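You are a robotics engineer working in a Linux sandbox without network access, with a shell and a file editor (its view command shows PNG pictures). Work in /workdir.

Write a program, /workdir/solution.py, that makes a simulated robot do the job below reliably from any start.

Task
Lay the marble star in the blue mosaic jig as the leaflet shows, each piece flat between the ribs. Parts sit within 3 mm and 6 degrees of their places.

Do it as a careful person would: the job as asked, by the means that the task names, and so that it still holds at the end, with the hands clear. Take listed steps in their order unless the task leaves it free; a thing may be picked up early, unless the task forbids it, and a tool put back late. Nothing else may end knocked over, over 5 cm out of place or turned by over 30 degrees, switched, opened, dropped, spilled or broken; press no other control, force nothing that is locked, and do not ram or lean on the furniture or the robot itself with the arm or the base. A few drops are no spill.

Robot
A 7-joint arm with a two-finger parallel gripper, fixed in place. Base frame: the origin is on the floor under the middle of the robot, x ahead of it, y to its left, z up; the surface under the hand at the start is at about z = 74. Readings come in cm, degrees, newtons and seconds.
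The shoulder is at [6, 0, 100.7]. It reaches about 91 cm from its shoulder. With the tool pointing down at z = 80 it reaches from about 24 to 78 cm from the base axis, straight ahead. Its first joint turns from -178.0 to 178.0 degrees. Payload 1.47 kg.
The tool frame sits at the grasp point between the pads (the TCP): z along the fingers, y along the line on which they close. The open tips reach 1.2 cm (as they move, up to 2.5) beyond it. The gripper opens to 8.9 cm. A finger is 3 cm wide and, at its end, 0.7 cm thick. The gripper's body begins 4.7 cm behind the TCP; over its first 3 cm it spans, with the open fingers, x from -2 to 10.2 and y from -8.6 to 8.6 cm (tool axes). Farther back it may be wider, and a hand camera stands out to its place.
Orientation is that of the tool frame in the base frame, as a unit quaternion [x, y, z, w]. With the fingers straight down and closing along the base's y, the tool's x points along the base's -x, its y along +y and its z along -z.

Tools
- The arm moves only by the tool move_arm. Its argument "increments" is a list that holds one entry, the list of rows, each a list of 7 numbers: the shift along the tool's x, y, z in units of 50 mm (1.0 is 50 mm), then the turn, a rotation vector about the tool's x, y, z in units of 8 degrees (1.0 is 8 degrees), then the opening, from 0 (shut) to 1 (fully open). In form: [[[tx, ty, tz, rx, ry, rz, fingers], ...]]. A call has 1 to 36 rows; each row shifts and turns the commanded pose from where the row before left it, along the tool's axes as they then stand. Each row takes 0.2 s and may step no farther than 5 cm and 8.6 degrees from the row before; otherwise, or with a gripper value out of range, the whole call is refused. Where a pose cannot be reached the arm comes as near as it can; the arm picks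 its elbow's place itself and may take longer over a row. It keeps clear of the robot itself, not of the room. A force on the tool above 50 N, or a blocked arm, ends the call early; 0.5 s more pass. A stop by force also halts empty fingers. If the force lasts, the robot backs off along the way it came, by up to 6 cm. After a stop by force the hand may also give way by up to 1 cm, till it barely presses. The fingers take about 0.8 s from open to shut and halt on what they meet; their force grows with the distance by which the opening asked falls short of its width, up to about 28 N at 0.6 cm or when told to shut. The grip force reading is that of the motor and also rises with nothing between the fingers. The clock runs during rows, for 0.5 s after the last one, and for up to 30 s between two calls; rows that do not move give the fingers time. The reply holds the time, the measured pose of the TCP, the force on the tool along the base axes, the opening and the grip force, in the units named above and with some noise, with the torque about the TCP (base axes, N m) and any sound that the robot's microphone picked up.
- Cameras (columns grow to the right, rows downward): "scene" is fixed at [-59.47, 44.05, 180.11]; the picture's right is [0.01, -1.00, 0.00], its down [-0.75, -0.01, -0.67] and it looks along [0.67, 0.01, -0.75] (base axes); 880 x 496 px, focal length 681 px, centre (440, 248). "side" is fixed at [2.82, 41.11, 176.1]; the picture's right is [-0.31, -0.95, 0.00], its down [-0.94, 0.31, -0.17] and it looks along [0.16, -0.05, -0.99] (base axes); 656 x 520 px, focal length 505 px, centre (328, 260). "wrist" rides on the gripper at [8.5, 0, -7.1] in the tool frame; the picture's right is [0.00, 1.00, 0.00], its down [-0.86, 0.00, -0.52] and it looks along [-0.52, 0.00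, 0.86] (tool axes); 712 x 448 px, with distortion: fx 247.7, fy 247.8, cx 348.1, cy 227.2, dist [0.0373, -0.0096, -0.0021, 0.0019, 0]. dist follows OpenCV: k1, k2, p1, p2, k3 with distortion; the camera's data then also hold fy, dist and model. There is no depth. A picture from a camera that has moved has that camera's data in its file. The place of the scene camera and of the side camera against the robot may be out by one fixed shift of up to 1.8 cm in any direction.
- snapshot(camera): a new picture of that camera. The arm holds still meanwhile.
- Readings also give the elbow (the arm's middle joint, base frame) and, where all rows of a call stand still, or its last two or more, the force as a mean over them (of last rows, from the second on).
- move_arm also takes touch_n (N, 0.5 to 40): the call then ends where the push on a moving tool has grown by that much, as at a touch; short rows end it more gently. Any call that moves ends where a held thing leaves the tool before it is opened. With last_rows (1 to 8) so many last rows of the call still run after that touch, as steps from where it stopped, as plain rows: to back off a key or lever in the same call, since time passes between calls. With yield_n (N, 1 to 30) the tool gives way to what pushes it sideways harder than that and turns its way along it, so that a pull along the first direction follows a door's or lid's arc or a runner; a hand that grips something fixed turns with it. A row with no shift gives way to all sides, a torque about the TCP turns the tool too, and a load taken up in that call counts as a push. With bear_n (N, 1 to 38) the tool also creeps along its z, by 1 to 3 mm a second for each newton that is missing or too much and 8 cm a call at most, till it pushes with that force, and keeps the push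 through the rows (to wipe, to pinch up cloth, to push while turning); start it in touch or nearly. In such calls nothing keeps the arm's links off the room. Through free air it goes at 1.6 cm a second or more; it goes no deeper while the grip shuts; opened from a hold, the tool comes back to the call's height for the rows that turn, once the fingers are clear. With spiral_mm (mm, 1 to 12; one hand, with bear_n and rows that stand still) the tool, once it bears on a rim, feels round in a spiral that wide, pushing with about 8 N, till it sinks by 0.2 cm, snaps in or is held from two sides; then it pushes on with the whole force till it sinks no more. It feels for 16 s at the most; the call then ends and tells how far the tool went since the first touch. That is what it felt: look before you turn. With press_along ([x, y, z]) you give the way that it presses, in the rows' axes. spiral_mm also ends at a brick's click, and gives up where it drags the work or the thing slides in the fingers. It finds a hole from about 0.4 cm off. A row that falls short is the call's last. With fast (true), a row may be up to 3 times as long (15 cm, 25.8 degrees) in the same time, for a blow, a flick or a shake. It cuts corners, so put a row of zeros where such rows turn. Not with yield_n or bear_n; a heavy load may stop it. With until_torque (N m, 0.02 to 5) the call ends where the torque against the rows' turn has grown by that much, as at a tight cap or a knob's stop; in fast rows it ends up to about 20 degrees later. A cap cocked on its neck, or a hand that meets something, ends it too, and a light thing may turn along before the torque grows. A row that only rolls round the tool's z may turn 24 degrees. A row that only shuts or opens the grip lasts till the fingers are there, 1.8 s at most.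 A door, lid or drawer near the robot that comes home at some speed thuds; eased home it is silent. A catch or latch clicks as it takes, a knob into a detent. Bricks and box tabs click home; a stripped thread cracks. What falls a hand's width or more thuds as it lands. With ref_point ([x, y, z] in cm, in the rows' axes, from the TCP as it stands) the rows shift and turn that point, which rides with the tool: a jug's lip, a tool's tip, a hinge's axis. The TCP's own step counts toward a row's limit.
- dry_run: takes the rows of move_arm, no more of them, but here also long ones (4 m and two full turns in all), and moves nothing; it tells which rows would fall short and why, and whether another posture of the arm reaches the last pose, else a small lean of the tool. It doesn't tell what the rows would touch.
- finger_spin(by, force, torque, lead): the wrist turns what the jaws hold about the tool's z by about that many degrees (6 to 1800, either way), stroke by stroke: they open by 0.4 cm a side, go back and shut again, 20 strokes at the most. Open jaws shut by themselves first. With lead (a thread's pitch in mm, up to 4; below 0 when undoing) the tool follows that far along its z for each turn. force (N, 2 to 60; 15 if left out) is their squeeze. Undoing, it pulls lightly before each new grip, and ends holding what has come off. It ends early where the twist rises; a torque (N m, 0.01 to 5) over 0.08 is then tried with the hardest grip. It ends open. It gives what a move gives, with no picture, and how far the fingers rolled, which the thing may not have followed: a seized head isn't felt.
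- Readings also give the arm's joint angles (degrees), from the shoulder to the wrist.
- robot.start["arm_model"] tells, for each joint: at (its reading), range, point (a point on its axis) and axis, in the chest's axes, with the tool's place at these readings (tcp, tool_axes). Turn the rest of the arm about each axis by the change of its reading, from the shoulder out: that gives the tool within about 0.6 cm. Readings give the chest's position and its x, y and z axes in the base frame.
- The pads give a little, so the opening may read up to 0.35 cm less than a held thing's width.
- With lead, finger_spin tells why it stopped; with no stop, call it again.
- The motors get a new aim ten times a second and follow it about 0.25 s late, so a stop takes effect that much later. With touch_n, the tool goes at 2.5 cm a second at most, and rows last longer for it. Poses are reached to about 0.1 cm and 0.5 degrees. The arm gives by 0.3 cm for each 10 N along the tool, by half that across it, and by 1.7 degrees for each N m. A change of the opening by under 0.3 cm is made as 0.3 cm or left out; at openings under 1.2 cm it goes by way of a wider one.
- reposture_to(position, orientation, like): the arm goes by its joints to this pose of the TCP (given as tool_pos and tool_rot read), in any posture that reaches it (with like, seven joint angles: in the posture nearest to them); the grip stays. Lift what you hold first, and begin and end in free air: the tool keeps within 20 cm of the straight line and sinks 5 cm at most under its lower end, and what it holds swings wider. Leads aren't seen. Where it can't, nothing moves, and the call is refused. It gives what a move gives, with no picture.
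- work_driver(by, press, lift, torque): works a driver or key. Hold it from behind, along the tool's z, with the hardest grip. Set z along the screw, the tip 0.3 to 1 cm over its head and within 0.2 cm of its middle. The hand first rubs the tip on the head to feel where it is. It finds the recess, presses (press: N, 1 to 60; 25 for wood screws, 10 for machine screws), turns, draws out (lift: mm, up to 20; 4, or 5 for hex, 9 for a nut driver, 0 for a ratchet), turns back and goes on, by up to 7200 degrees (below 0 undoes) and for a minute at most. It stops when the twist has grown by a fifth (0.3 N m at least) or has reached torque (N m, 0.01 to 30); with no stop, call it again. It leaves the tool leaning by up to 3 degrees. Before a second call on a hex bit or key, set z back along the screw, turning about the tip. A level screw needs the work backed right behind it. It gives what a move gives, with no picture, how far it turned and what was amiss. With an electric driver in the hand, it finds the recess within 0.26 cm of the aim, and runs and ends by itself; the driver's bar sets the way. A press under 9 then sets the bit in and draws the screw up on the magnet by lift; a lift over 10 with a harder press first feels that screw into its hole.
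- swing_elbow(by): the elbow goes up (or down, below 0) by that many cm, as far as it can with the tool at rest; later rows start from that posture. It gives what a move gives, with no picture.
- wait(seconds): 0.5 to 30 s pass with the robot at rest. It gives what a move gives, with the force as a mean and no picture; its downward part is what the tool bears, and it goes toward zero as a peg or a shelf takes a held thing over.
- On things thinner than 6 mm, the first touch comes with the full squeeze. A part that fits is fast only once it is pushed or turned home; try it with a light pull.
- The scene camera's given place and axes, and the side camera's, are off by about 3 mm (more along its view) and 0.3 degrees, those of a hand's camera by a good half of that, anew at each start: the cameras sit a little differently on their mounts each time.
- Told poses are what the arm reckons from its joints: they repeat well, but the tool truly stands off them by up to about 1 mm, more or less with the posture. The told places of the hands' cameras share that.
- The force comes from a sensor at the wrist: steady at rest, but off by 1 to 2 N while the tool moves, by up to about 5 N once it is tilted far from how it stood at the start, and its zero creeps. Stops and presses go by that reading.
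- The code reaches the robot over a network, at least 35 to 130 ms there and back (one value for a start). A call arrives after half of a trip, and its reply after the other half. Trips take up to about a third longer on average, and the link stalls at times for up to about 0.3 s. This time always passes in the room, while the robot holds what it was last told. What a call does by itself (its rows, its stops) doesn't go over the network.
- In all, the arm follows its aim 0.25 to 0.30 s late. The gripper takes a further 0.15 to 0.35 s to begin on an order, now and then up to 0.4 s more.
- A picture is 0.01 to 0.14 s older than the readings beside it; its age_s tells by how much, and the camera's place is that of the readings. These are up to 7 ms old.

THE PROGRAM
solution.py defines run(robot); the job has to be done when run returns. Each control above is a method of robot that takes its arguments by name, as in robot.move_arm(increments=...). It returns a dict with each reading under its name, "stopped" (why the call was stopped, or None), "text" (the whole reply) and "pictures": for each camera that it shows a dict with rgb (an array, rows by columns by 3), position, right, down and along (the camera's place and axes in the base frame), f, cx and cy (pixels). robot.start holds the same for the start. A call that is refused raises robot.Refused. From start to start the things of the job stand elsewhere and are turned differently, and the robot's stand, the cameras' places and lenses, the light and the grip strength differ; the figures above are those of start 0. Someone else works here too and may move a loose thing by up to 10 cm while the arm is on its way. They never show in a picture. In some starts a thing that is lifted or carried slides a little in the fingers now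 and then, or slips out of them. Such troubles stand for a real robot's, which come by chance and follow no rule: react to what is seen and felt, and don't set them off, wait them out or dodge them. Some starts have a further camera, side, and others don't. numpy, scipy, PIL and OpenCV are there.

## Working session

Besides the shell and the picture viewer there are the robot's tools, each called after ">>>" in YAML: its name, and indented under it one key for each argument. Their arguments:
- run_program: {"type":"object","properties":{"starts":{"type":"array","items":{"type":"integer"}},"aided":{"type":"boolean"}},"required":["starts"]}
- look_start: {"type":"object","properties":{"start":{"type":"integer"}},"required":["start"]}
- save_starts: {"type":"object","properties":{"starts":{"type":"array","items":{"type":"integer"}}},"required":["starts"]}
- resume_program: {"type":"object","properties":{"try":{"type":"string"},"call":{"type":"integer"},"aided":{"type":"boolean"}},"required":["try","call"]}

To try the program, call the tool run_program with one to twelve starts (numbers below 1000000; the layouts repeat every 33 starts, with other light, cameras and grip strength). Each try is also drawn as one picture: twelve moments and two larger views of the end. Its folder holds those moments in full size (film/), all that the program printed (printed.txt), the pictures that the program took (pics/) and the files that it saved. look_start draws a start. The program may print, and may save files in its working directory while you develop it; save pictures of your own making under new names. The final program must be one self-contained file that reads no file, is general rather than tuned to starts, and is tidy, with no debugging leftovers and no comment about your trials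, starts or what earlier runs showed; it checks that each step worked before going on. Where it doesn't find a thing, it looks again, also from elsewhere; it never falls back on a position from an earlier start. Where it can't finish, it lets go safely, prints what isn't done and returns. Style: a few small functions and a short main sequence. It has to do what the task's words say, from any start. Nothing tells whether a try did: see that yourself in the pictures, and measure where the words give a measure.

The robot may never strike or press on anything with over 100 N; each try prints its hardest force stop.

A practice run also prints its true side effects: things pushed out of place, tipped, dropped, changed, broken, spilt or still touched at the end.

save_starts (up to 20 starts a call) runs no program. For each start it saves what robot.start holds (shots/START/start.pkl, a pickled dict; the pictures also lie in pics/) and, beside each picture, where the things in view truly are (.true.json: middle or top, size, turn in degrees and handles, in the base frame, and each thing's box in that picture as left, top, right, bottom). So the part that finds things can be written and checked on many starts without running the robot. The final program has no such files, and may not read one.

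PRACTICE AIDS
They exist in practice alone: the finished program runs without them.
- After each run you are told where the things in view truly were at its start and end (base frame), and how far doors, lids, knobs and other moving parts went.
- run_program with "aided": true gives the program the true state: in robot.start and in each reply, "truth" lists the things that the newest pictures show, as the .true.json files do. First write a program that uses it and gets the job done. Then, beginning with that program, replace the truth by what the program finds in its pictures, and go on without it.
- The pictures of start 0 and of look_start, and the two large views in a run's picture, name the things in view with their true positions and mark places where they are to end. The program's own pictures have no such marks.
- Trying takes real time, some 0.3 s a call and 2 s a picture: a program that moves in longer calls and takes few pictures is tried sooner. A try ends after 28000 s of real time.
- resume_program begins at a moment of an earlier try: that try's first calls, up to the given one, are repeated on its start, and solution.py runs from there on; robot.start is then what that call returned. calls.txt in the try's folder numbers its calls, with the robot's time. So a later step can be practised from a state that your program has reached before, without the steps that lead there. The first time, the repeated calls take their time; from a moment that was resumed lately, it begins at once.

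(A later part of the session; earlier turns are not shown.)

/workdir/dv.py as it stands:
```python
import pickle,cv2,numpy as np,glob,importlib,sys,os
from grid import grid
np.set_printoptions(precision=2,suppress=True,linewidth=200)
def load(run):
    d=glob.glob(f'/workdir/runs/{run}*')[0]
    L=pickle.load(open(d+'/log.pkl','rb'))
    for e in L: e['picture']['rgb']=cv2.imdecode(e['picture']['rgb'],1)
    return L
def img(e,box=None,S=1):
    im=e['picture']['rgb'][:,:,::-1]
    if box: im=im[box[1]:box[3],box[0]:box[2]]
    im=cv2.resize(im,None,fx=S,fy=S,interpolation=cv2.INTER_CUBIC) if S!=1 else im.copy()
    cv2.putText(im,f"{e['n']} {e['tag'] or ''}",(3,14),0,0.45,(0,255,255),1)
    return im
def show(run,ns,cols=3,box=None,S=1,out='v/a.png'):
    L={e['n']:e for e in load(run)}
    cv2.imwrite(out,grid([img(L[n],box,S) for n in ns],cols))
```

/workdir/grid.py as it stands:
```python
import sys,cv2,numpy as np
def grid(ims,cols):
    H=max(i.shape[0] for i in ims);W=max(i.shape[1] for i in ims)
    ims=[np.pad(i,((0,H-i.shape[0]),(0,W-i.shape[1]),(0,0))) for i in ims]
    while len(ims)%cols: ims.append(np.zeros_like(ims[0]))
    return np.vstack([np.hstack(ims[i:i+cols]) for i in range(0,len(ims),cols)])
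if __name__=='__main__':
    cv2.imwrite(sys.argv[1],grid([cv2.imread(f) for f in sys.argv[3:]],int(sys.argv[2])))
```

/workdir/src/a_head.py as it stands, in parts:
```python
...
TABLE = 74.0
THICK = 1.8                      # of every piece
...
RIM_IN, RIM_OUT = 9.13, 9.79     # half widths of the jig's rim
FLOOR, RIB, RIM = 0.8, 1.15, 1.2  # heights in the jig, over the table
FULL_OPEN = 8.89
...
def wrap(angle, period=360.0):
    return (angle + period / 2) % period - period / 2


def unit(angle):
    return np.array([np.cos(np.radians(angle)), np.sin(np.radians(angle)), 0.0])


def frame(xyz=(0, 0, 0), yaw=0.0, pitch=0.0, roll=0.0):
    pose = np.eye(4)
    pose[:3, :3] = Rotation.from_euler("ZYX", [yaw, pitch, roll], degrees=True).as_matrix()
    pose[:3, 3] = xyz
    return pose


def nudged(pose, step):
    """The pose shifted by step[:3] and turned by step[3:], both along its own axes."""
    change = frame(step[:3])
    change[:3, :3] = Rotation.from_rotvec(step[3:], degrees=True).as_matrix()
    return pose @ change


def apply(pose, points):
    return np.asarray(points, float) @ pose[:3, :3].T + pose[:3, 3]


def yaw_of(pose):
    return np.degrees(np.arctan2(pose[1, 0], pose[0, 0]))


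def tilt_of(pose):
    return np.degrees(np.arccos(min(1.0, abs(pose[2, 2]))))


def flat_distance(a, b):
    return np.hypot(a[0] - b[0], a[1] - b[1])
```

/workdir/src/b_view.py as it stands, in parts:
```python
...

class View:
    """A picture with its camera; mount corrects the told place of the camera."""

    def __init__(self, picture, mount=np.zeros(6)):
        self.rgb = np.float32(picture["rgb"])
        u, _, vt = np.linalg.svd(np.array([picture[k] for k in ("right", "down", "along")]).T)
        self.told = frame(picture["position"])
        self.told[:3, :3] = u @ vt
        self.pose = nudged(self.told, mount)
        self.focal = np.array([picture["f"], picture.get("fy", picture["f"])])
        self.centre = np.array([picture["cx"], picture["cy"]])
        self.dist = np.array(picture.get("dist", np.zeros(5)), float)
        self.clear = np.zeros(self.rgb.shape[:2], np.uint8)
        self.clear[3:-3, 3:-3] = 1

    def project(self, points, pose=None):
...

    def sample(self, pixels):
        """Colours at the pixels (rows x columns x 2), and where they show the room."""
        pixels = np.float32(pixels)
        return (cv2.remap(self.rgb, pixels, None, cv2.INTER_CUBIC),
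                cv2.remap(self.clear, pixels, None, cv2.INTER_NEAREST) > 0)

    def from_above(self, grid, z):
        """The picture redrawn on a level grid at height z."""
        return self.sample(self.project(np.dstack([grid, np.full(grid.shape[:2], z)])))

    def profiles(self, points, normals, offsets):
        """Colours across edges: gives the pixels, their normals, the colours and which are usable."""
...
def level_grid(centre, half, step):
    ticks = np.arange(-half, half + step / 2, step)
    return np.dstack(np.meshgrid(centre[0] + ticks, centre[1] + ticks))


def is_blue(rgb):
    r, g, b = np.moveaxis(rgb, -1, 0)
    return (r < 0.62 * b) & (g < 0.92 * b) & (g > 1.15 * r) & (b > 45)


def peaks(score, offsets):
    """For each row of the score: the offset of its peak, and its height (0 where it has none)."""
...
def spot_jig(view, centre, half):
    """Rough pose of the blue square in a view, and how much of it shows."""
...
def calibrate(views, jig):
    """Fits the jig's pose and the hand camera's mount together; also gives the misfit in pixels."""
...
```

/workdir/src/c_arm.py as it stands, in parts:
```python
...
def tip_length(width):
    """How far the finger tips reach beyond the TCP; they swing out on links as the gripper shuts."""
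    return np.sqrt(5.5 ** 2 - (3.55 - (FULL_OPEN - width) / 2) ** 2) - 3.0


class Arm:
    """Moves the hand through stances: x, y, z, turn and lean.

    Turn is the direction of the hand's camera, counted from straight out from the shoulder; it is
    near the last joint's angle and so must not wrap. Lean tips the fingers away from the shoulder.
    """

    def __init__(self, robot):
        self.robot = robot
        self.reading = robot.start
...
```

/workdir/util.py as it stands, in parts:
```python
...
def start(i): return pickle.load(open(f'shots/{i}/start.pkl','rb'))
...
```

View /workdir/v/a.png

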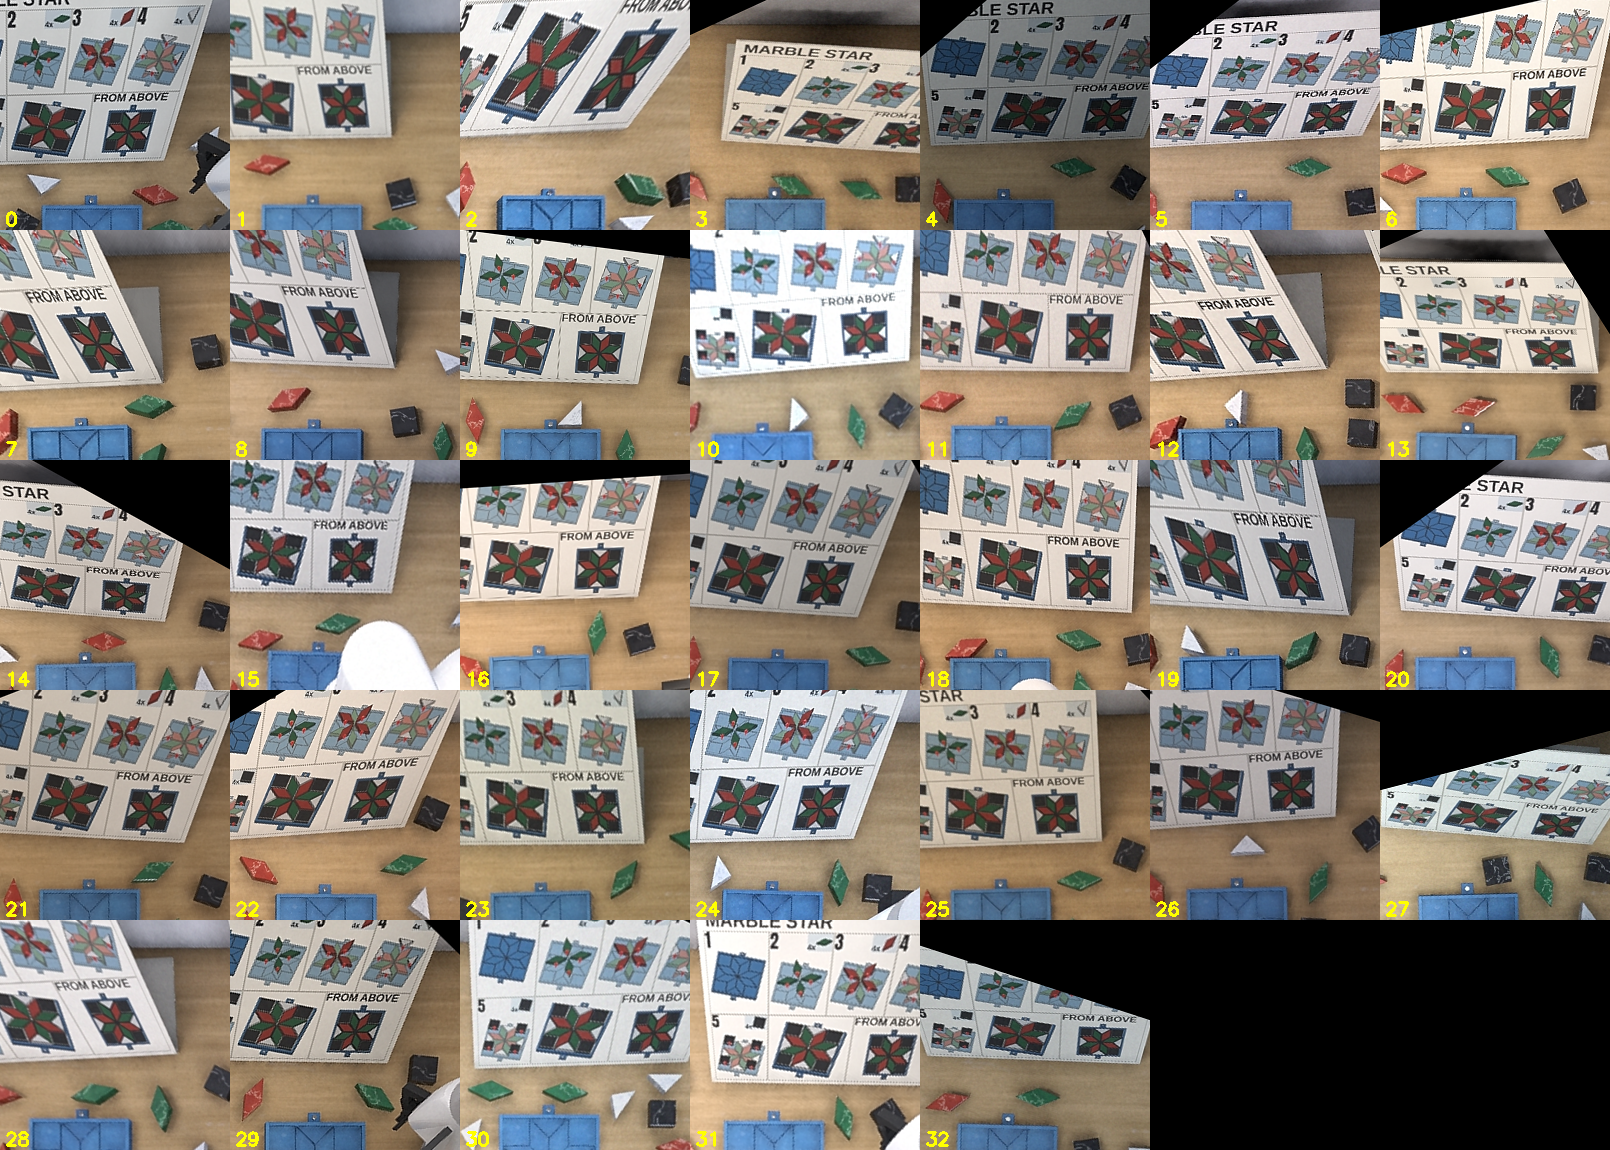

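```bash
cd /workdir; sed -i 's/FLOOR, RIB, RIM = 0.8, 1.15, 1.2 /FLOOR, RIB, RIM = 0.8, 1.13, 1.2 /' src/a_head.py
python3 - <<'E'
p='/workdir/src/b_view.py'; s=open(p).read()
s=s.replace('''    def sample(self, pixels):''','''    def hide(self, corners, margin=2):
        """Marks a convex body as standing in the way."""
        hull = cv2.convexHull(np.int32(self.project(corners).round()))
        cv2.fillConvexPoly(self.clear, hull, 0)
        cv2.polylines(self.clear, [hull], True, 0, 2 * margin)

    def sample(self, pixels):''')
open(p,'w').write(s)
E
cat > src/d_pieces.py <<'E'

# ---------------------------------------------------------------- the pieces

@dataclass(eq=False)
class Shape:
    """A piece's frame lies in the middle of its top face. Grips are directions of the tool's x."""
    name: str
    corners: np.ndarray
    period: int
    width: float
    grips: tuple

    def __post_init__(self):
        self.corners = np.c_[self.corners, np.zeros(len(self.corners))]
        self.sides = np.roll(self.corners, -1, 0) - self.corners
        self.normals = np.cross(self.sides, [0, 0, 1]) / np.linalg.norm(self.sides, axis=1)[:, None]
        self.body = np.vstack([self.corners, self.corners - [0, 0, THICK]])
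        spread = np.linspace(0.1, 0.9, 5)[:, None, None] * self.sides + self.corners
        self.border = spread.reshape(-1, 3)
        middle = self.corners.mean(0)
        self.face = np.vstack([middle + k * (self.border - middle) for k in (0.25, 0.5, 0.75)])


DIAMOND = Shape("diamond", [(4.465, 0), (0, 1.85), (-4.465, 0), (0, -1.85)], 180, 3.42, (22.5, -22.5, 157.5, -157.5))
TRIANGLE = Shape("triangle", [(-1.668, 0), (1.668, -3.335), (1.668, 3.335)], 360, 3.34, (90, -90))
SQUARE = Shape("square", [(2.5, -2.5), (2.5, 2.5), (-2.5, 2.5), (-2.5, -2.5)], 90, 5.0, (0, 90, 180, -90))
SHAPES = {"green": DIAMOND, "red": DIAMOND, "white": TRIANGLE, "black": SQUARE}


@dataclass(eq=False)
class Piece:
    colour: str
    pose: np.ndarray
    score: float = 0.0

    @property
    def shape(self):
        return SHAPES[self.colour]

    @property
    def place(self):
        return self.pose[:3, 3]


def line_strengths(view, grid, z, angles):
    """For each direction of the normal, how strong a straight edge runs through each grid point."""
    step = grid[0, 1, 0] - grid[0, 0, 0]
    rgb, clear = view.from_above(grid, z)
    clear = cv2.erode(np.float32(clear), np.ones((3, 3)))[..., None]
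    tone = cv2.GaussianBlur(np.log(rgb.clip(0) + 20), (0, 0), 0.9)
    dy, dx = (clear * d / step for d in np.gradient(tone, axis=(0, 1)))
    local = level_grid((0, 0), step * np.ceil(2.0 / step), step)
    maps = []
    for angle in angles:
        nx, ny, _ = np.float32(unit(angle))
        kernel = np.maximum(0, 1 - np.abs(local @ [nx, ny]) / step) * (np.abs(local @ [ny, -nx]) < 1.9)
        slope = cv2.filter2D(np.float32(dx * nx + dy * ny), -1, np.float32(kernel / kernel.sum()))
        maps.append(np.sqrt(np.einsum("ijk,ijk->ij", slope, slope)))
    return maps


def outline_guesses(view, centre, half, shapes, top, step=0.2):
    """Poses at which all sides of a shape lie on edges: a list of (shape, pose)."""
    grid = level_grid(centre, half + 3, step)
    angles = np.arange(0, 180, 5.625)
    upper, lower = (line_strengths(view, grid, z, angles) for z in (top, top - THICK))
    to_camera = np.float32(view.pose[:2, 3] - grid)
    votes = []
    for k, angle in enumerate(np.r_[angles, angles + 180]):
        facing = to_camera @ np.float32(unit(angle)[:2]) > 0
        a, b = upper[k % len(angles)], lower[k % len(angles)]
        a, b = a / (a + 0.5), b / (b + 0.5)
        votes.append(np.pad(np.log(np.where(facing, 0.35 * a + 0.65 * b, a) + 0.02), 20, constant_values=-4))
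    size, guesses = len(grid), []
    for shape in shapes:
        best, best_yaw = np.full((size, size), -9, np.float32), np.zeros((size, size))
        first = np.degrees(np.arctan2(shape.normals[:, 1], shape.normals[:, 0]))
        for yaw in np.arange(0, shape.period, 5.625):
            middles = apply(frame(yaw=yaw), shape.corners + shape.sides / 2)[:, :2]
            total = np.mean([votes[round((yaw + angle) / 5.625) % len(votes)][y:y + size, x:x + size]
                             for angle, (x, y) in zip(first, 20 + np.int32((middles / step).round()))], 0)
            best_yaw[total > best] = yaw
            best = np.maximum(best, total)
        summit = (best == cv2.dilate(best, np.ones((9, 9)))) & (best > np.log(0.4))
        guesses += [(shape, frame([*grid[k], top], best_yaw[k])) for k in zip(*np.nonzero(summit))]
    return guesses


def match_piece(view, shape, pose, search):
    """Looks for the piece's visible edges, each in two halves.

    Gives rows of (point in the piece's frame, pixel, pixel normal, strength); the strength is 0
    where a half is in view but shows no edge.
    """
    offsets = np.arange(-search - 1.5, search + 1.6, 0.25)
    camera = apply(np.linalg.inv(pose), view.pose[:3, 3])
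    rows = []
    for corner, side, normal in zip(shape.corners, shape.sides, shape.normals):
        for lo, hi in ((0.08, 0.5), (0.5, 0.92)):
            upper = corner + np.linspace(lo, hi, 9)[:, None] * side
            lower = upper - [0, 0, THICK]
            facing = (camera - corner) @ normal > 0
            normals = np.tile(pose[:3, :3] @ normal, (len(upper), 1))
            for points in (upper, lower)[:1 + facing]:
                at, across, colours, clear = view.profiles(apply(pose, points), normals, offsets)
                flank = np.sum((view.project(apply(pose, lower)) - view.project(apply(pose, upper))) * across, 1).mean()
                if clear.sum() < 4 or (facing and flank < 3.5 and points is upper):
                    continue
                slope = gaussian_filter1d(np.log(colours[clear].clip(0) + 20), 2, axis=1, order=1) * 4
                score = np.linalg.norm(np.median(slope, 0), axis=1)
                if facing and flank >= 3.5:
                    score = score * (offsets * (1 if points is upper else -1) < 0.6 * flank)
                score = score * np.exp(-0.5 * (offsets / (1.2 * search)) ** 2)
                (shift,), (strength,) = peaks(score[None, 5:-5], offsets[5:-5])
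                point, across = points[clear].mean(0), across[clear].mean(0)
                rows.append([*point, *(view.project(apply(pose, point)) + shift * across), *across, strength])
    return np.array(rows).reshape(-1, 8)


FLAT = np.array([1.0, 1.0, 0.001, 0.01, 0.01, 10.0])     # how far a piece on the table may be off a guess


def fit_piece(views, shape, guess, spread=FLAT, searches=(5, 3, 2)):
    """Refines a pose on the edges; gives it with the share of visible edge halves that agree."""
    def errors(x):
        pose = nudged(guess, x)
        return np.concatenate([np.sum((view.project(apply(pose, m[:, :3])) - m[:, 3:5]) * m[:, 5:7], 1)
                               for view, m in zip(views, matches)])

    x = np.zeros(6)
    for search in searches:
        matches = [match_piece(view, shape, nudged(guess, x), search) for view in views]
        rows = np.vstack(matches)
        if len(rows) < 4:
            return guess, 0.0
        weight = rows[:, 7] / (rows[:, 7] + 0.05) * np.where(rows[:, 2] < 0, 0.6, 1)
        x = least_squares(lambda x: np.r_[errors(x) * weight, 0.3 * x / spread], x, x_scale=spread,
                          loss="cauchy", f_scale=0.2 * search, max_nfev=15).x
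    agree = np.exp(-0.5 * (errors(x) / 1.0) ** 2) * np.minimum(1, rows[:, 7] / 0.05)
    return nudged(guess, x), agree.sum() / max(len(rows), 2 * len(shape.sides))

E
cat > build.sh <<'E'
#!/bin/bash
# build.sh main-part [dev]
cd /workdir; cat src/a_head.py src/b_view.py src/c_arm.py src/d_pieces.py $(ls src/[e-w]_*.py 2>/dev/null) $@ > solution.py
E
chmod +x build.sh; ./build.sh
cat > t_det.py <<'E'
from solution import *
from dv import *
import json,time
def tpose(t): return frame([*t['centre'][:2],t['centre'][2]+.9],t['yaw'])
def tshape(t): return SHAPES[t['name'].split()[0]]
def draw(im,v,shape,pose,col,S=1):
    cv2.polylines(im,[np.int32(((v.project(apply(pose,shape.corners))+.5)*S-.5)*16)],True,col,1,cv2.LINE_AA,4)
if __name__=='__main__':
    ims=[]
    for i in (0,3,5,8):
        s=pickle.load(open(f'shots/{i}/start.pkl','rb')); T=json.load(open(f'shots/{i}/pics/000_scene.true.json'))['things']
        c=np.mean([t['centre'] for t in T],0)
        v=View(s['pictures']['wrist']); t0=time.time()
        G=outline_guesses(v,c,40,(DIAMOND,TRIANGLE,SQUARE),75.8); t1=time.time()
        im=s['pictures']['wrist']['rgb'][:,:,::-1].copy(); o=[]
        for sh,p in G:
            p,sc=fit_piece([v],sh,p)
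            d=min(flat_distance(t['centre'],p[:,3]) for t in T if tshape(t) is sh)
            o.append((d<0.7,round(sc,2)))
            if sc>0.5: draw(im,v,sh,p,(0,255,0) if d<.7 else (0,0,255))
        print(i,len(G),round(t1-t0,1),round(time.time()-t1,1),sorted(float(b) for a,b in o if a),sorted(float(b) for a,b in o if not a)[-8:]); ims.append(im)
    cv2.imwrite('v/a.png',grid(ims,2))
E
python3 t_det.py
```

```text
0 710 1.3 21.0 [0.65, 0.67, 0.75, 0.83, 0.83, 0.89, 0.91, 0.95, 0.95, 0.96, 0.98] [0.97, 0.97, 0.98, 0.98, 0.99, 0.99, 0.99, 0.99]
3 656 1.2 19.1 [0.73, 0.78, 0.79, 0.81, 0.81, 0.87, 0.88, 0.9, 0.9, 0.92, 0.94, 0.94, 0.95, 0.96, 0.97, 0.97] [0.89, 0.89, 0.9, 0.9, 0.9, 0.91, 0.97, 0.99]
5 825 1.2 23.0 [0.7, 0.73, 0.73, 0.73, 0.74, 0.76, 0.77, 0.78, 0.81, 0.86, 0.9, 0.9, 0.9, 0.9, 0.93] [0.9, 0.9, 0.9, 0.91, 0.92, 0.92, 0.92, 0.93]
8 623 1.2 18.0 [0.78, 0.8, 0.81, 0.82, 0.84, 0.87, 0.87, 0.88, 0.88, 0.9, 0.92, 0.92, 0.95] [0.89, 0.9, 0.9, 0.9, 0.91, 0.93, 0.96, 0.97]
```

View /workdir/v/a.png

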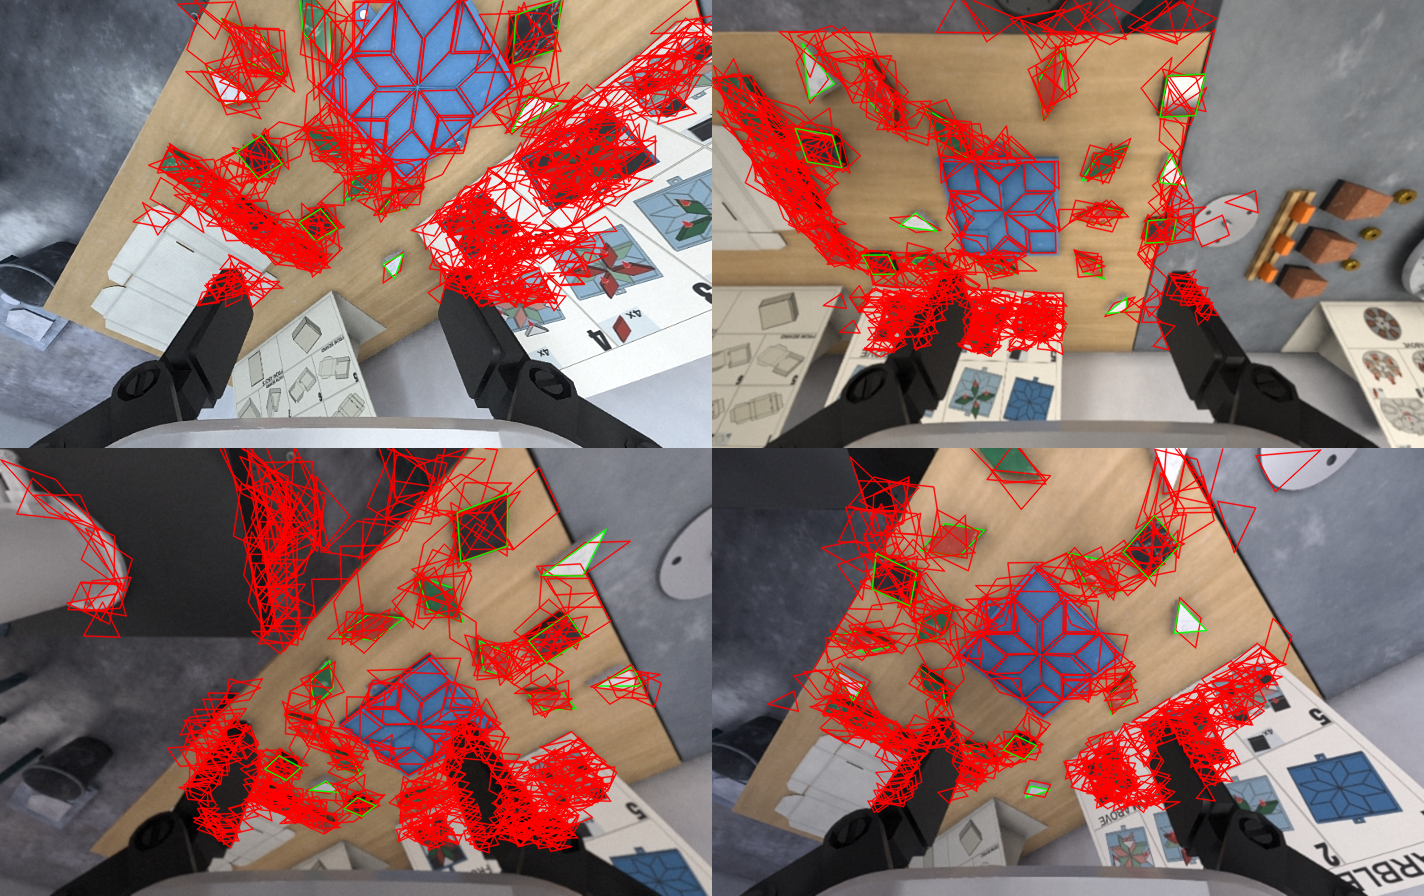

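```bash
cd /workdir; cat > t_col.py <<'E'
from t_det import *
def lc(rgb):
    L=np.log(rgb.clip(0)+8); return np.stack([L[...,0]-L[...,1],L[...,2]-L[...,1],L.mean(-1)],-1)
S={k:[] for k in ('green','red','white','black','wood','blue','side_green','side_red','side_white','side_black')}; W=[]
for i in range(33):
    s=pickle.load(open(f'shots/{i}/start.pkl','rb')); T=json.load(open(f'shots/{i}/pics/000_scene.true.json'))['things']
    _,j=spot_jig(View(s['pictures']['scene']),(35,15),60) if not os.path.exists(f'v/j{i}.npy') else (0,np.load(f'v/j{i}.npy')); np.save(f'v/j{i}.npy',j)
    v=View(s['pictures']['wrist'])
    rgb,cl=v.from_above(level_grid(j[:2,3],24,.3),74); px=rgb[cl]; c=lc(px); m=(c[:,0]>0.03)&(c[:,0]<.45)&(c[:,1]<-0.08)&(px.mean(1)>60)
    w=np.median(c[m],0); W.append(w); S['wood'].append((c[m]-w)[::40]); S['blue'].append((c[is_blue(px)]-w)[::20])
    for t in T:
        uv=v.project(apply(tpose(t),tshape(t).face[:30]))
        if uv[:,1].max()>265 or uv.min()<5 or uv[:,0].max()>705: continue
        S[t['name'].split()[0]].append(lc(v.sample(uv[None])[0][0])-w)
        sh=tshape(t); P=tpose(t)
        for cn,sd,n in zip(sh.corners,sh.sides,sh.normals):
            q=cn+np.linspace(.2,.8,5)[:,None]*sd-[0,0,.9]; d=apply(np.linalg.inv(P),v.pose[:3,3])-cn
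            if d@n/np.linalg.norm(d)>.35: S['side_'+t['name'].split()[0]].append(lc(v.sample(v.project(apply(P,q))[None])[0][0])-w)
print(np.percentile(W,[0,50,100],axis=0))
ims=[np.full((450,600,3),255,np.uint8) for _ in range(2)]
for (k,x),col in zip(S.items(),[(0,160,0),(0,0,255),(200,0,200),(0,0,0),(0,160,220),(255,100,0)]+[None]*4):
    x=np.vstack(x); print(k,*np.percentile(x,[2,10,50,90,98],axis=0).T)
    if col is None: continue
    for a in x[np.random.permutation(len(x))[:2500]]:
        cv2.circle(ims[0],(int(300+a[0]*200),int(330-a[1]*250)),0,col); cv2.circle(ims[1],(int(400+a[2]*200),int(330-a[1]*250)),0,col)
cv2.imwrite('v/a.png',np.hstack(ims))
E
python3 t_col.py
```

```text
[[ 0.09 -0.33  4.85]
 [ 0.17 -0.26  5.01]
 [ 0.22 -0.18  5.15]]
green [-0.84 -0.8  -0.71 -0.45 -0.22] [-0.06 -0.05 -0.01  0.09  0.21] [-0.81 -0.68 -0.53 -0.14  0.42]
red [-0.14  0.25  0.58  0.67  0.71] [0.09 0.11 0.15 0.2  0.24] [-0.62 -0.53 -0.33  0.05  0.46]
white [-0.2  -0.19 -0.17 -0.16 -0.13] [0.2  0.23 0.29 0.32 0.34] [0.14 0.28 0.42 0.54 0.57]
black [-0.2  -0.19 -0.16 -0.14 -0.13] [0.24 0.27 0.31 0.35 0.37] [-1.15 -1.05 -0.81 -0.18  0.5 ]
wood [-0.08 -0.02 -0.    0.02  0.04] [-0.04 -0.02 -0.    0.03  0.14] [-0.47 -0.23  0.    0.15  0.22]
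blue [-0.72 -0.65 -0.59 -0.51 -0.44] [0.5  0.53 0.57 0.62 0.65] [-0.72 -0.49 -0.21 -0.07  0.01]
side_green [-0.58 -0.53 -0.4  -0.21 -0.11] [-0.18 -0.15 -0.1  -0.04 -0.02] [-1.36 -1.27 -1.06 -0.81 -0.69]
side_red [0.06 0.33 0.52 0.62 0.68] [-0.11 -0.07 -0.02  0.07  0.48] [-1.38 -1.2  -0.93 -0.65 -0.36]
side_white [-0.17 -0.15 -0.12 -0.09 -0.05] [0.15 0.21 0.26 0.28 0.32] [-0.55 -0.39 -0.11  0.09  0.14]
side_black [-0.13 -0.07 -0.01  0.05  0.09] [-0.06 -0.01  0.08  0.18  0.27] [-1.65 -1.53 -1.2  -0.9  -0.67]
```

View /workdir/v/a.png

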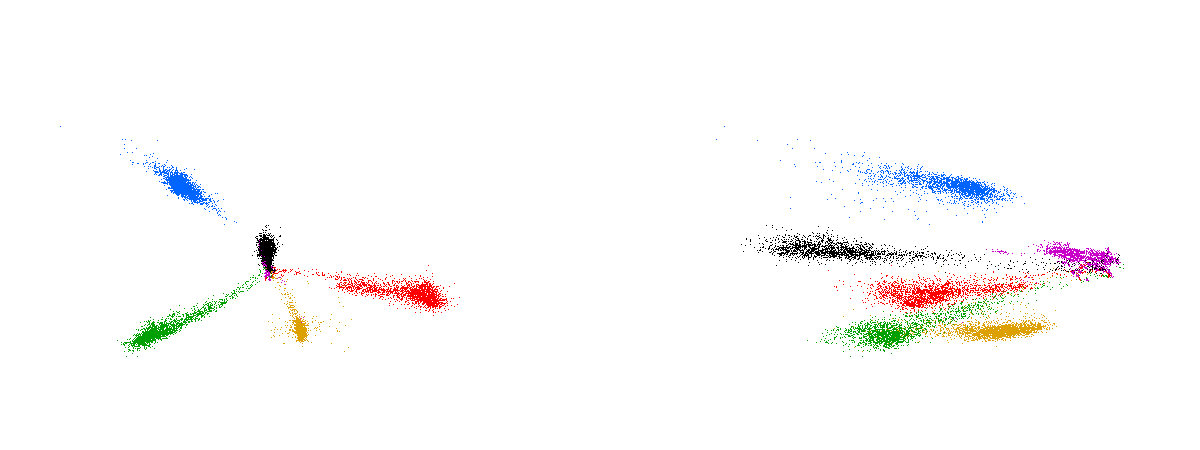

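```bash
cd /workdir; python3 - <<'E'
p='/workdir/src/b_view.py'; s=open(p).read()
s=s.replace('''class View:
''','''WOOD, BLUE, GREEN, RED, WHITE, GREY, BLACK, OTHER, HIDDEN = range(9)


def materials(rgb):
    """Labels each pixel by its colour and brightness against those of the table's wood."""
    r, g, b = np.moveaxis(np.log(cv2.GaussianBlur(rgb, (0, 0), 0.7) + 8), -1, 0)
    u, v, light = r - g, b - g, (r + g + b) / 3
    wood = (u > 0.03) & (u < 0.35) & (v < -0.1) & (light > 4.3)
    base = [np.median(x[wood]) for x in (u, v, light)] if wood.mean() > 0.02 else (0.17, -0.26, 5.0)
    u, v, light = u - base[0], v - base[1], light - base[2]
    return np.uint8(np.select(
        [(u < -0.34) & (v > 0.33), (u < -0.3) & (v < 0.25), u > 0.2, (abs(u) < 0.14) & (v < 0.13) & (light > -0.7),
         light < -0.4, (v > 0.13) & (light > 0.05), v > 0.13],
        [BLUE, GREEN, RED, WOOD, BLACK, WHITE, GREY], OTHER))


class View:
''')
s=s.replace('''        self.clear = np.zeros''','''        self.labels = materials(self.rgb)
        self.clear = np.zeros''')
s=s.replace('''    def from_above(self''','''    def labels_at(self, points):
        pixels = np.int32(self.project(points).round())
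        x, y = pixels[..., 0].clip(0, self.clear.shape[1] - 1), pixels[..., 1].clip(0, self.clear.shape[0] - 1)
        return np.where(self.clear[y, x], self.labels[y, x], HIDDEN)

    def from_above(self''')
open(p,'w').write(s)
p='/workdir/src/c_arm.py'; s=open(p).read()
s=s.replace('''class Arm:
''','''def box(xs, ys, zs):
    return np.array([(x, y, z) for x in xs for y in ys for z in zs], float)


def hide_hand(view, tool, width):
    """Marks what the fingers, their links and the gripper's body cover in the hand's picture."""
    pad, tip = width / 2, tip_length(width)
    parts = [box((-1.55, 1.55), (pad, pad + 0.75), (tip, tip - 4)),
             box((-1.55, 1.55), (pad + 0.3, pad + 1.3), (tip - 1.8, tip - 5)),
             np.vstack([box((-1.7, 1.7), (pad + 0.3, pad + 1.8), (tip - 3.6, tip - 5)),
                        box((-1.7, 1.7), (pad + 0.3, pad + 4.6), (tip - 6.4, tip - 7))])]
    for side in (1, -1):
        for part in parts:
            view.hide(apply(tool, part * [1, side, 1]), 1)
    view.clear[int(view.project(apply(tool, [2, 0, -4.4]))[1]):] = 0


class Arm:
''')
open(p,'w').write(s)
p='/workdir/src/d_pieces.py'; s=open(p).read()
s+='''
def likeness(view, colour, pose):
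    """How much the view shows such a piece at that pose, 0 to 1; None where it is hidden.

    The face has to have the piece's colour (glare counts in part), and the ground round it not.
    """
    shape, own = SHAPES[colour], LABELS[colour]
    face = view.labels_at(apply(pose, shape.face))
    if np.mean(face == HIDDEN) > 0.3:
        return None
    face = face[face != HIDDEN]
    pale = np.mean((face == WHITE) | (face == GREY))
    inside = np.mean(face == own) + (0.6 * np.mean(face == GREY) if own == WHITE else 0.7 * pale)
    camera = apply(np.linalg.inv(pose), view.pose[:3, 3])
    facing = np.sum((camera - shape.corners) * shape.normals, 1) > 0
    ring = shape.border.reshape(5, -1, 3) + 0.5 * shape.normals - np.outer(facing, [0, 0, THICK])
    ring = view.labels_at(apply(pose, ring))
    same = ((ring == own) | ((ring == WHITE) & (pale > 0.5))).mean(0)
    ground = np.sum((ring == WOOD) | (ring == BLUE)) / max(1, np.sum(ring != HIDDEN))
    return inside * (1 - 0.5 * same.max() - 0.5 * same.mean()) * min(1, 0.3 + 1.2 * ground)


def rate(views, colour, pose):
    scores = [s for s in (likeness(view, colour, pose) for view in views) if s is not None]
    return np.mean(scores) if scores else 0.0


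def spot_pieces(views, colours, centre, half, top=TABLE + THICK):
    """All flat pieces of these colours that the views show round the centre, the likeliest first."""
    shapes = list(dict.fromkeys(SHAPES[c] for c in colours))
    guesses = [Piece(colour, pose, rate(views, colour, pose))
               for view in views for shape, pose in outline_guesses(view, centre, half, shapes, top)
               for colour in colours if SHAPES[colour] is shape]
    found = []
    for guess in sorted((g for g in guesses if g.score > 0.3), key=lambda g: -g.score):
        if not any(flat_distance(guess.place, p.place) < 2.5 and p.score > 0.6 for p in found):
            pose, agreement = fit_piece(views, guess.shape, guess.pose)
            found.append(Piece(guess.colour, pose, agreement * rate(views, guess.colour, pose)))
    best = []
    for piece in sorted(found, key=lambda p: -p.score):
        if piece.score > 0.25 and all(flat_distance(piece.place, p.place) > 3 for p in best):
            best.append(piece)
    return best
'''
s=s.replace('''"black": SQUARE}
''','''"black": SQUARE}
LABELS = {"green": GREEN, "red": RED, "white": WHITE, "black": BLACK}
''')
open(p,'w').write(s)
E
./build.sh
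cat > t_det2.py <<'E'
from t_det import *
PAL=np.uint8([(90,170,220),(255,100,0),(0,160,0),(0,0,255),(255,255,255),(140,140,140),(0,0,0),(255,0,255),(60,60,0)])
def tool(r):
    p=frame(r['tool_pos']); p[:3,:3]=Rotation.from_quat(r['tool_rot']).as_matrix(); return p
def lab(v): return PAL[np.where(v.clear,v.labels,8)]
def mask_on(im,v):
    cs=cv2.findContours(v.clear,cv2.RETR_LIST,1)[0]; cv2.drawContours(im,cs,-1,(0,255,255),1); return im
if __name__=='__main__':
    ims=[]
    for i in range(33):
        s=pickle.load(open(f'shots/{i}/start.pkl','rb')); T=json.load(open(f'shots/{i}/pics/000_scene.true.json'))['things']
        c=np.load(f'v/j{i}.npy')[:2,3]
        v=View(s['pictures']['wrist']); hide_hand(v,tool(s),8.88); t0=time.time()
        G=spot_pieces([v],list(SHAPES),c,40)
        im=s['pictures']['wrist']['rgb'][:,:,::-1].copy(); o=[]
        for p in G:
            d=min(flat_distance(t['centre'],p.place) for t in T if t['name'].startswith(p.colour))
            o.append((d<0.8,round(float(p.score),2),p.colour[0]))
            draw(im,v,p.shape,p.pose,(0,255,0) if d<.8 else (0,0,255))
        vis=sum(likeness(v,t['name'].split()[0],tpose(t)) is not None for t in T)
        print(i,round(time.time()-t0,1),vis,sum(a for a,*_ in o),sorted(b for a,*b in o if a)[:3],sorted(b for a,*b in o if not a)[-3:])
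        if i in(3,5): ims+=[mask_on(im,v),lab(v)]
    cv2.imwrite('v/a.png',grid(ims,2))
E
python3 t_det2.py | tr -d "'"
```

```text
0 2.7 11 10 [[0.65, g], [0.73, b], [0.81, r]] [[0.39, w], [0.42, g], [0.47, b]]
1 2.7 13 13 [[0.64, b], [0.66, b], [0.73, b]] [[0.38, w], [0.56, w], [0.64, w]]
2 2.6 13 12 [[0.67, b], [0.7, w], [0.74, b]] [[0.43, w], [0.51, g], [0.71, w]]
3 2.4 16 15 [[0.55, b], [0.58, b], [0.75, w]] [[0.36, b], [0.45, b], [0.53, g]]
4 3.0 13 12 [[0.71, w], [0.77, b], [0.79, r]] [[0.36, r], [0.38, w], [0.63, w]]
5 2.3 15 14 [[0.7, b], [0.73, b], [0.74, g]] [[0.36, r], [0.44, g], [0.63, w]]
6 2.1 7 7 [[0.59, g], [0.71, r], [0.82, w]] [[0.28, r], [0.37, b], [0.52, b]]
7 2.4 13 13 [[0.6, g], [0.62, b], [0.64, b]] [[0.3, g], [0.31, w], [0.49, b]]
8 2.6 14 14 [[0.47, b], [0.47, g], [0.75, b]] [[0.35, b], [0.35, g], [0.47, w]]
9 2.9 13 12 [[0.47, b], [0.7, g], [0.73, w]] [[0.34, r], [0.4, g], [0.47, b]]
10 3.8 14 13 [[0.66, b], [0.76, g], [0.84, r]] [[0.37, w], [0.46, r], [0.58, w]]
11 2.6 13 13 [[0.79, g], [0.8, b], [0.82, r]] [[0.29, b], [0.36, r], [0.47, w]]
12 3.1 16 16 [[0.53, r], [0.61, b], [0.75, w]] [[0.32, g], [0.37, r], [0.39, w]]
13 2.4 11 10 [[0.71, g], [0.78, b], [0.8, r]] [[0.52, w], [0.69, r], [0.97, w]]
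14 2.6 14 14 [[0.62, b], [0.72, g], [0.74, b]] [[0.3, w], [0.33, w], [0.37, b]]
15 2.4 15 13 [[0.47, b], [0.5, g], [0.63, w]] [[0.32, g], [0.39, b], [0.61, r]]
16 2.3 12 11 [[0.64, g], [0.73, g], [0.74, b]] [[0.42, b], [0.42, w], [0.67, w]]
17 2.4 16 16 [[0.69, b], [0.72, g], [0.72, r]] [[0.34, g], [0.35, w], [0.4, b]]
18 2.1 10 9 [[0.68, r], [0.78, r], [0.85, b]] [[0.3, g], [0.38, b], [0.65, r]]
19 2.9 14 15 [[0.49, b], [0.61, g], [0.77, g]] [[0.31, w], [0.32, g]]
20 3.1 16 15 [[0.7, r], [0.81, b], [0.81, b]] [[0.38, w], [0.4, b], [0.46, g]]
21 3.4 15 15 [[0.68, b], [0.76, g], [0.85, r]] [[0.31, g], [0.52, w], [0.71, w]]
22 2.8 12 12 [[0.64, b], [0.65, g], [0.76, b]] [[0.37, r], [0.53, w], [0.67, b]]
23 2.4 15 14 [[0.65, g], [0.71, w], [0.76, b]] [[0.35, b], [0.35, g], [0.75, r]]
24 2.5 16 15 [[0.64, r], [0.67, r], [0.68, b]] [[0.32, b], [0.41, b], [0.75, w]]
25 2.3 13 12 [[0.6, b], [0.64, b], [0.74, g]] [[0.33, w], [0.71, w], [0.77, b]]
26 3.1 13 11 [[0.63, g], [0.7, b], [0.71, g]] [[0.58, w], [0.72, b], [0.78, w]]
27 2.2 12 11 [[0.65, b], [0.65, r], [0.67, r]] [[0.32, r], [0.4, b], [0.63, b]]
28 2.2 13 12 [[0.69, b], [0.76, b], [0.77, g]] [[0.35, g], [0.44, w], [0.76, w]]
29 2.1 10 10 [[0.78, w], [0.79, r], [0.82, g]] [[0.4, b], [0.4, w]]
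30 1.9 8 7 [[0.75, w], [0.77, r], [0.81, b]] [[0.31, b], [0.35, b]]
31 2.3 8 8 [[0.71, w], [0.73, r], [0.78, w]] [[0.33, b], [0.35, w], [0.36, w]]
32 2.7 15 15 [[0.54, b], [0.74, w], [0.79, b]] [[0.29, w], [0.34, g], [0.49, w]]
```

View /workdir/v/a.png

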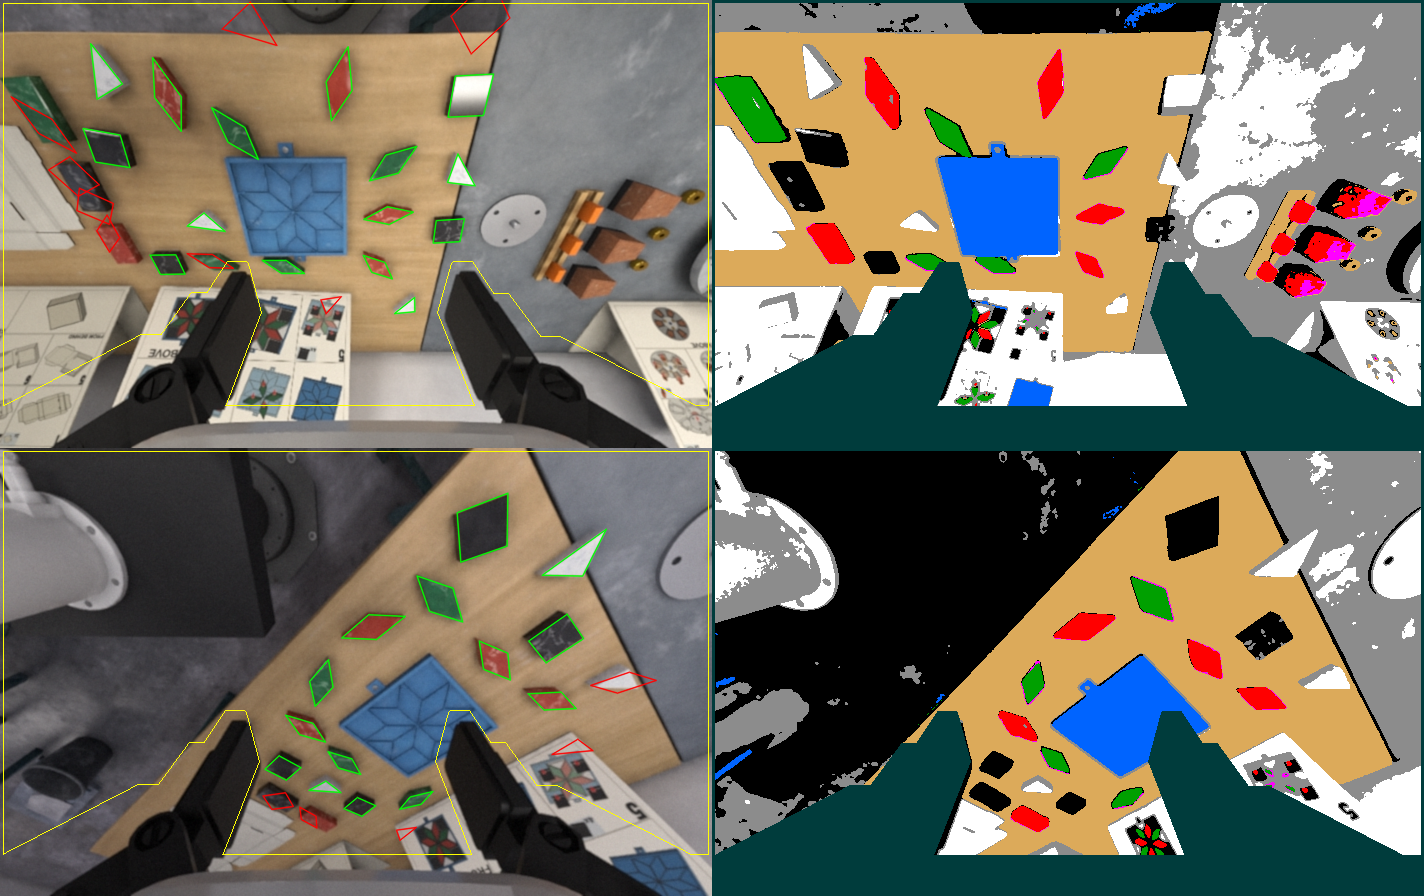

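```bash
cd /workdir; cat > t_close.py <<'E'
from t_det2 import *
L=load('005'); jig,mount=pickle.load(open('runs/005_start0/cal.pkl','rb'))
# recalibrate with a laterally moved view included
V=[View(e['picture']) for e in L if e['tag']=='jig']+[View(e['picture']) for e in L if e['n'] in (35,27)]
jig,mount,f=calibrate(V,jig); print(jig[:2,3],yaw_of(jig),mount,f)
def view(e):
    v=View(e['picture'],mount); hide_hand(v,tool(e['reading']),e['reading']['gripper_width']); return v
E={e['n']:e for e in L}
ims=[]
for n in (29,33,160):
    e=E[n]; v=view(e); T=tool(e['reading']); w=e['reading']['gripper_width']; S=4
    im=img(e,(270,190,430,370),S)
    for x in (-1.5,-1,0,1,1.5):
        for dz in (0,-.5,-1,-2,-3):
            for y in (-w/2,w/2,w/2+.7):
                u=(v.project(apply(T,[x,y,tip_length(w)+dz]))-[270,190]+.5)*S
                cv2.circle(im,(int(u[0]),int(u[1])),2,(0,255,255) if dz else (0,0,255),-1)
    ims.append(im)
cv2.imwrite('v/a.png',grid(ims,3))
for e in L:
    if not isinstance(e['tag'],tuple) or e['n']>200 or e['tag'][0] not in('hover','lift','over','done'): continue
    k,col=e['tag']; v=view(e); T=tool(e['reading']); t=min((t for t in e['truth'] if t['name'].startswith(col)),key=lambda t:flat_distance(t['centre'],T[:,3]))
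    P=tpose(t); g=nudged(P,[.15,-.1,0,0,0,1.5])
    p,sc=fit_piece([v],SHAPES[col],g); p2,sc2=fit_piece([v],SHAPES[col],g,np.array([1,1,1,.01,.01,10])); p3,sc3=fit_piece([v],SHAPES[col],g,np.array([1,1,1,10,10,10]))
    d=lambda p:T[:3,:3].T@(p-P)[:3,3]
    print(e['n'],k[0],col[0],d(p)[:2],round(wrap(yaw_of(p)-t['yaw']),1),round(sc,2),round(likeness(v,col,p) or -1,2),'|',d(p2),round(sc2,2),'|',d(p3),round(tilt_of(p3),1),round(sc3,2))
E
python3 t_close.py | sed 's/  */ /g'
```

```text
[32.47 45.89] -44.95256296098796 [0.15 0.06 0.06 0.21 0.06 0.13] 0.6817708333333333
27 h g [ 0.01 -0.07] -0.8 0.73 0.9 | [-0.32 -0.07 0.59] 0.9 | [-0.25 -0.07 0.47] 2.7 0.99
33 l g [-0.12 0.2 ] 2.5 0.66 0.99 | [-0.38 -0. 0.45] 0.71 | [-0.26 0.05 0.27] 2.6 0.87
35 o g [-0.14 0.24] 1.8 0.69 0.97 | [-0.38 0.07 0.4 ] 0.8 | [-0.27 0.12 0.22] 2.6 0.87
43 d g [ 0.19 -0.04] -0.1 0.82 0.98 | [-0.02 -0. 0.22] 0.97 | [-0.01 -0. 0.22] 0.5 0.98
45 h g [-0.12 -0.05] 0.2 0.75 1.0 | [-0.26 -0.03 0.44] 0.93 | [-0.32 -0.01 0.55] 3.3 0.96
51 l g [-0.15 -0.13] -1.8 0.71 0.88 | [-0.3 -0.02 0.29] 0.71 | [-0.17 -0.05 0.09] 1.9 0.87
53 o g [ 0.08 -0.08] -0.8 0.65 1.0 | [-0.02 0. 0.2 ] 0.69 | [-0.14 -0. 0.36] 2.9 0.87
61 d g [ 0.08 -0.02] -0.1 0.96 0.88 | [ 0.06 -0.02 0.03] 0.96 | [ 0.07 -0.02 0.01] 0.6 0.97
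64 h g [0.01 0.05] -0.2 0.94 1.0 | [-0.07 0.05 0.18] 0.98 | [-0.03 0.04 0.1 ] 2.5 1.0
70 l g [0.07 0.05] 0.2 0.91 1.0 | [-0.09 0.11 0.36] 0.92 | [-0.04 0.09 0.28] 2.4 0.95
73 h g [ 0.06 -0.02] -0.5 0.9 1.0 | [-0.04 -0.02 0.24] 0.96 | [-0.05 -0.03 0.28] 0.9 0.98
79 l g [0.06 0.03] 0.7 0.87 1.0 | [-0.09 0.02 0.22] 0.93 | [-0.07 0.02 0.26] 2.5 0.97
82 h r [ 0.26 -0.02] 2.1 0.78 0.82 | [-0.13 -0.03 0.4 ] 0.89 | [-0.11 -0.02 0.33] 9.0 0.94
88 l r [-0.11 -0.1 ] -2.0 0.69 0.85 | [-0.19 0.12 0.4 ] 0.76 | [-0.19 0.22 0.48] 2.9 0.82
90 o r [-0.1 -0.15] -0.7 0.5 0.71 | [-0.23 0.19 0.49] 0.89 | [-0.31 0.24 0.56] 5.5 0.79
98 d r [-0.02 -0.03] -0.1 0.85 0.77 | [ 0.03 -0.03 -0.07] 0.86 | [ 0.47 -0.02 -0.84] 9.0 0.96
100 h r [ 0.11 -0.03] 0.4 0.78 1.0 | [-0.07 -0.02 0.24] 0.87 | [-0.21 -0.02 0.33] 3.6 0.88
106 l r [-0.17 0.08] 2.3 0.71 0.98 | [-0.21 -0.02 0.18] 0.74 | [-0.28 0.16 0.15] 7.7 0.76
108 o r [-0.04 0.09] 1.3 0.71 0.93 | [-0.13 0. 0.22] 0.85 | [-0.26 -0. 0.24] 3.8 0.87
116 d r [ 0.1 -0.01] 0.4 0.89 1.0 | [ 0.19 -0.04 -0.1 ] 0.89 | [ 0.15 -0.07 0.02] 4.3 0.89
118 h r [ 0.05 -0.03] -0.6 0.84 0.98 | [-0.07 -0.01 0.24] 0.92 | [-0.11 0. 0.37] 1.8 0.95
124 l r [-0.1 -0.21] -1.6 0.67 0.88 | [-0.32 -0.08 0.39] 0.77 | [-0.29 -0.12 0.33] 4.5 0.87
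126 o r [ 0.01 -0.01] -0.3 0.61 0.69 | [-0.16 0.06 0.22] 0.85 | [-0.14 0.31 0.4 ] 6.5 0.9
134 d r [0.1 0.05] 0.0 0.97 0.79 | [0.05 0.05 0.07] 0.97 | [0.05 0.05 0.05] 1.3 0.99
136 h r [ 0.13 -0.04] -0.9 0.71 0.77 | [-0.06 -0.05 0.4 ] 0.9 | [-0.18 -0.05 0.48] 2.5 0.89
142 l r [-0.04 0.12] 2.1 0.71 0.8 | [-0.31 -0.02 0.44] 0.75 | [-0.22 0.01 0.3 ] 2.3 0.87
144 o r [-0.06 0.11] 1.4 0.71 0.62 | [-0.12 0. 0.22] 0.72 | [-0.16 -0.13 0.27] 4.7 0.92
152 d r [ 0.02 -0.02] 0.2 0.92 1.0 | [ 0. -0.02 0.03] 0.93 | [-0.04 -0.04 0.15] 2.4 0.98
154 h w [ 0.13 -0. ] -0.0 0.94 1.0 | [ 0.1 -0. 0.05] 0.95 | [ 0.11 -0.01 0.02] 2.5 1.0
160 l w [0.06 0.1 ] -0.5 0.77 0.54 | [ 0.6 0.26 -0.64] 0.83 | [ 0.01 -0.05 0.01] 6.8 0.95
163 o w [0.03 0.05] 1.2 0.81 0.71 | [-0.43 -0.08 0.53] 0.83 | [0. 0.19 0.02] 5.7 0.85
171 d w [0.07 0.04] -0.0 0.95 1.0 | [0.05 0.04 0.03] 0.96 | [0.05 0.03 0.03] 1.5 0.99
174 h w [0.1 0.01] -0.4 0.94 1.0 | [0.04 0.01 0.11] 0.96 | [0.03 0.01 0.12] 1.4 0.99
180 l w [0.01 0.12] -0.6 0.83 0.6 | [ 0.66 0.25 -0.72] 0.99 | [ 0.15 0.18 -0.11] 4.7 1.0
182 o w [-0.04 0.07] 1.5 0.85 0.75 | [-0.66 -0.12 0.74] 1.0 | [-0.15 -0.01 0.15] 3.1 1.0
190 d w [-0.01 -0.02] -0.5 0.85 0.41 | [-0.14 -0.04 0.15] 0.94 | [-0. 0.01 0.02] 4.2 0.91
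192 h w [0.04 0.03] 0.6 0.9 1.0 | [-0.01 0.03 0.09] 0.93 | [-0.07 0.01 0.21] 1.8 0.99
198 l w [-0.02 -0.11] 1.1 0.86 0.63 | [ 0.57 -0.2 -0.65] 0.98 | [ 0.23 -0.2 -0.21] 5.0 0.99
200 o w [ 0.03 -0.14] -2.4 0.7 -1 | [ 0.01 -0.14 0.02] 0.67 | [-0.14 -0.24 -0.18] 11.6 0.73
```

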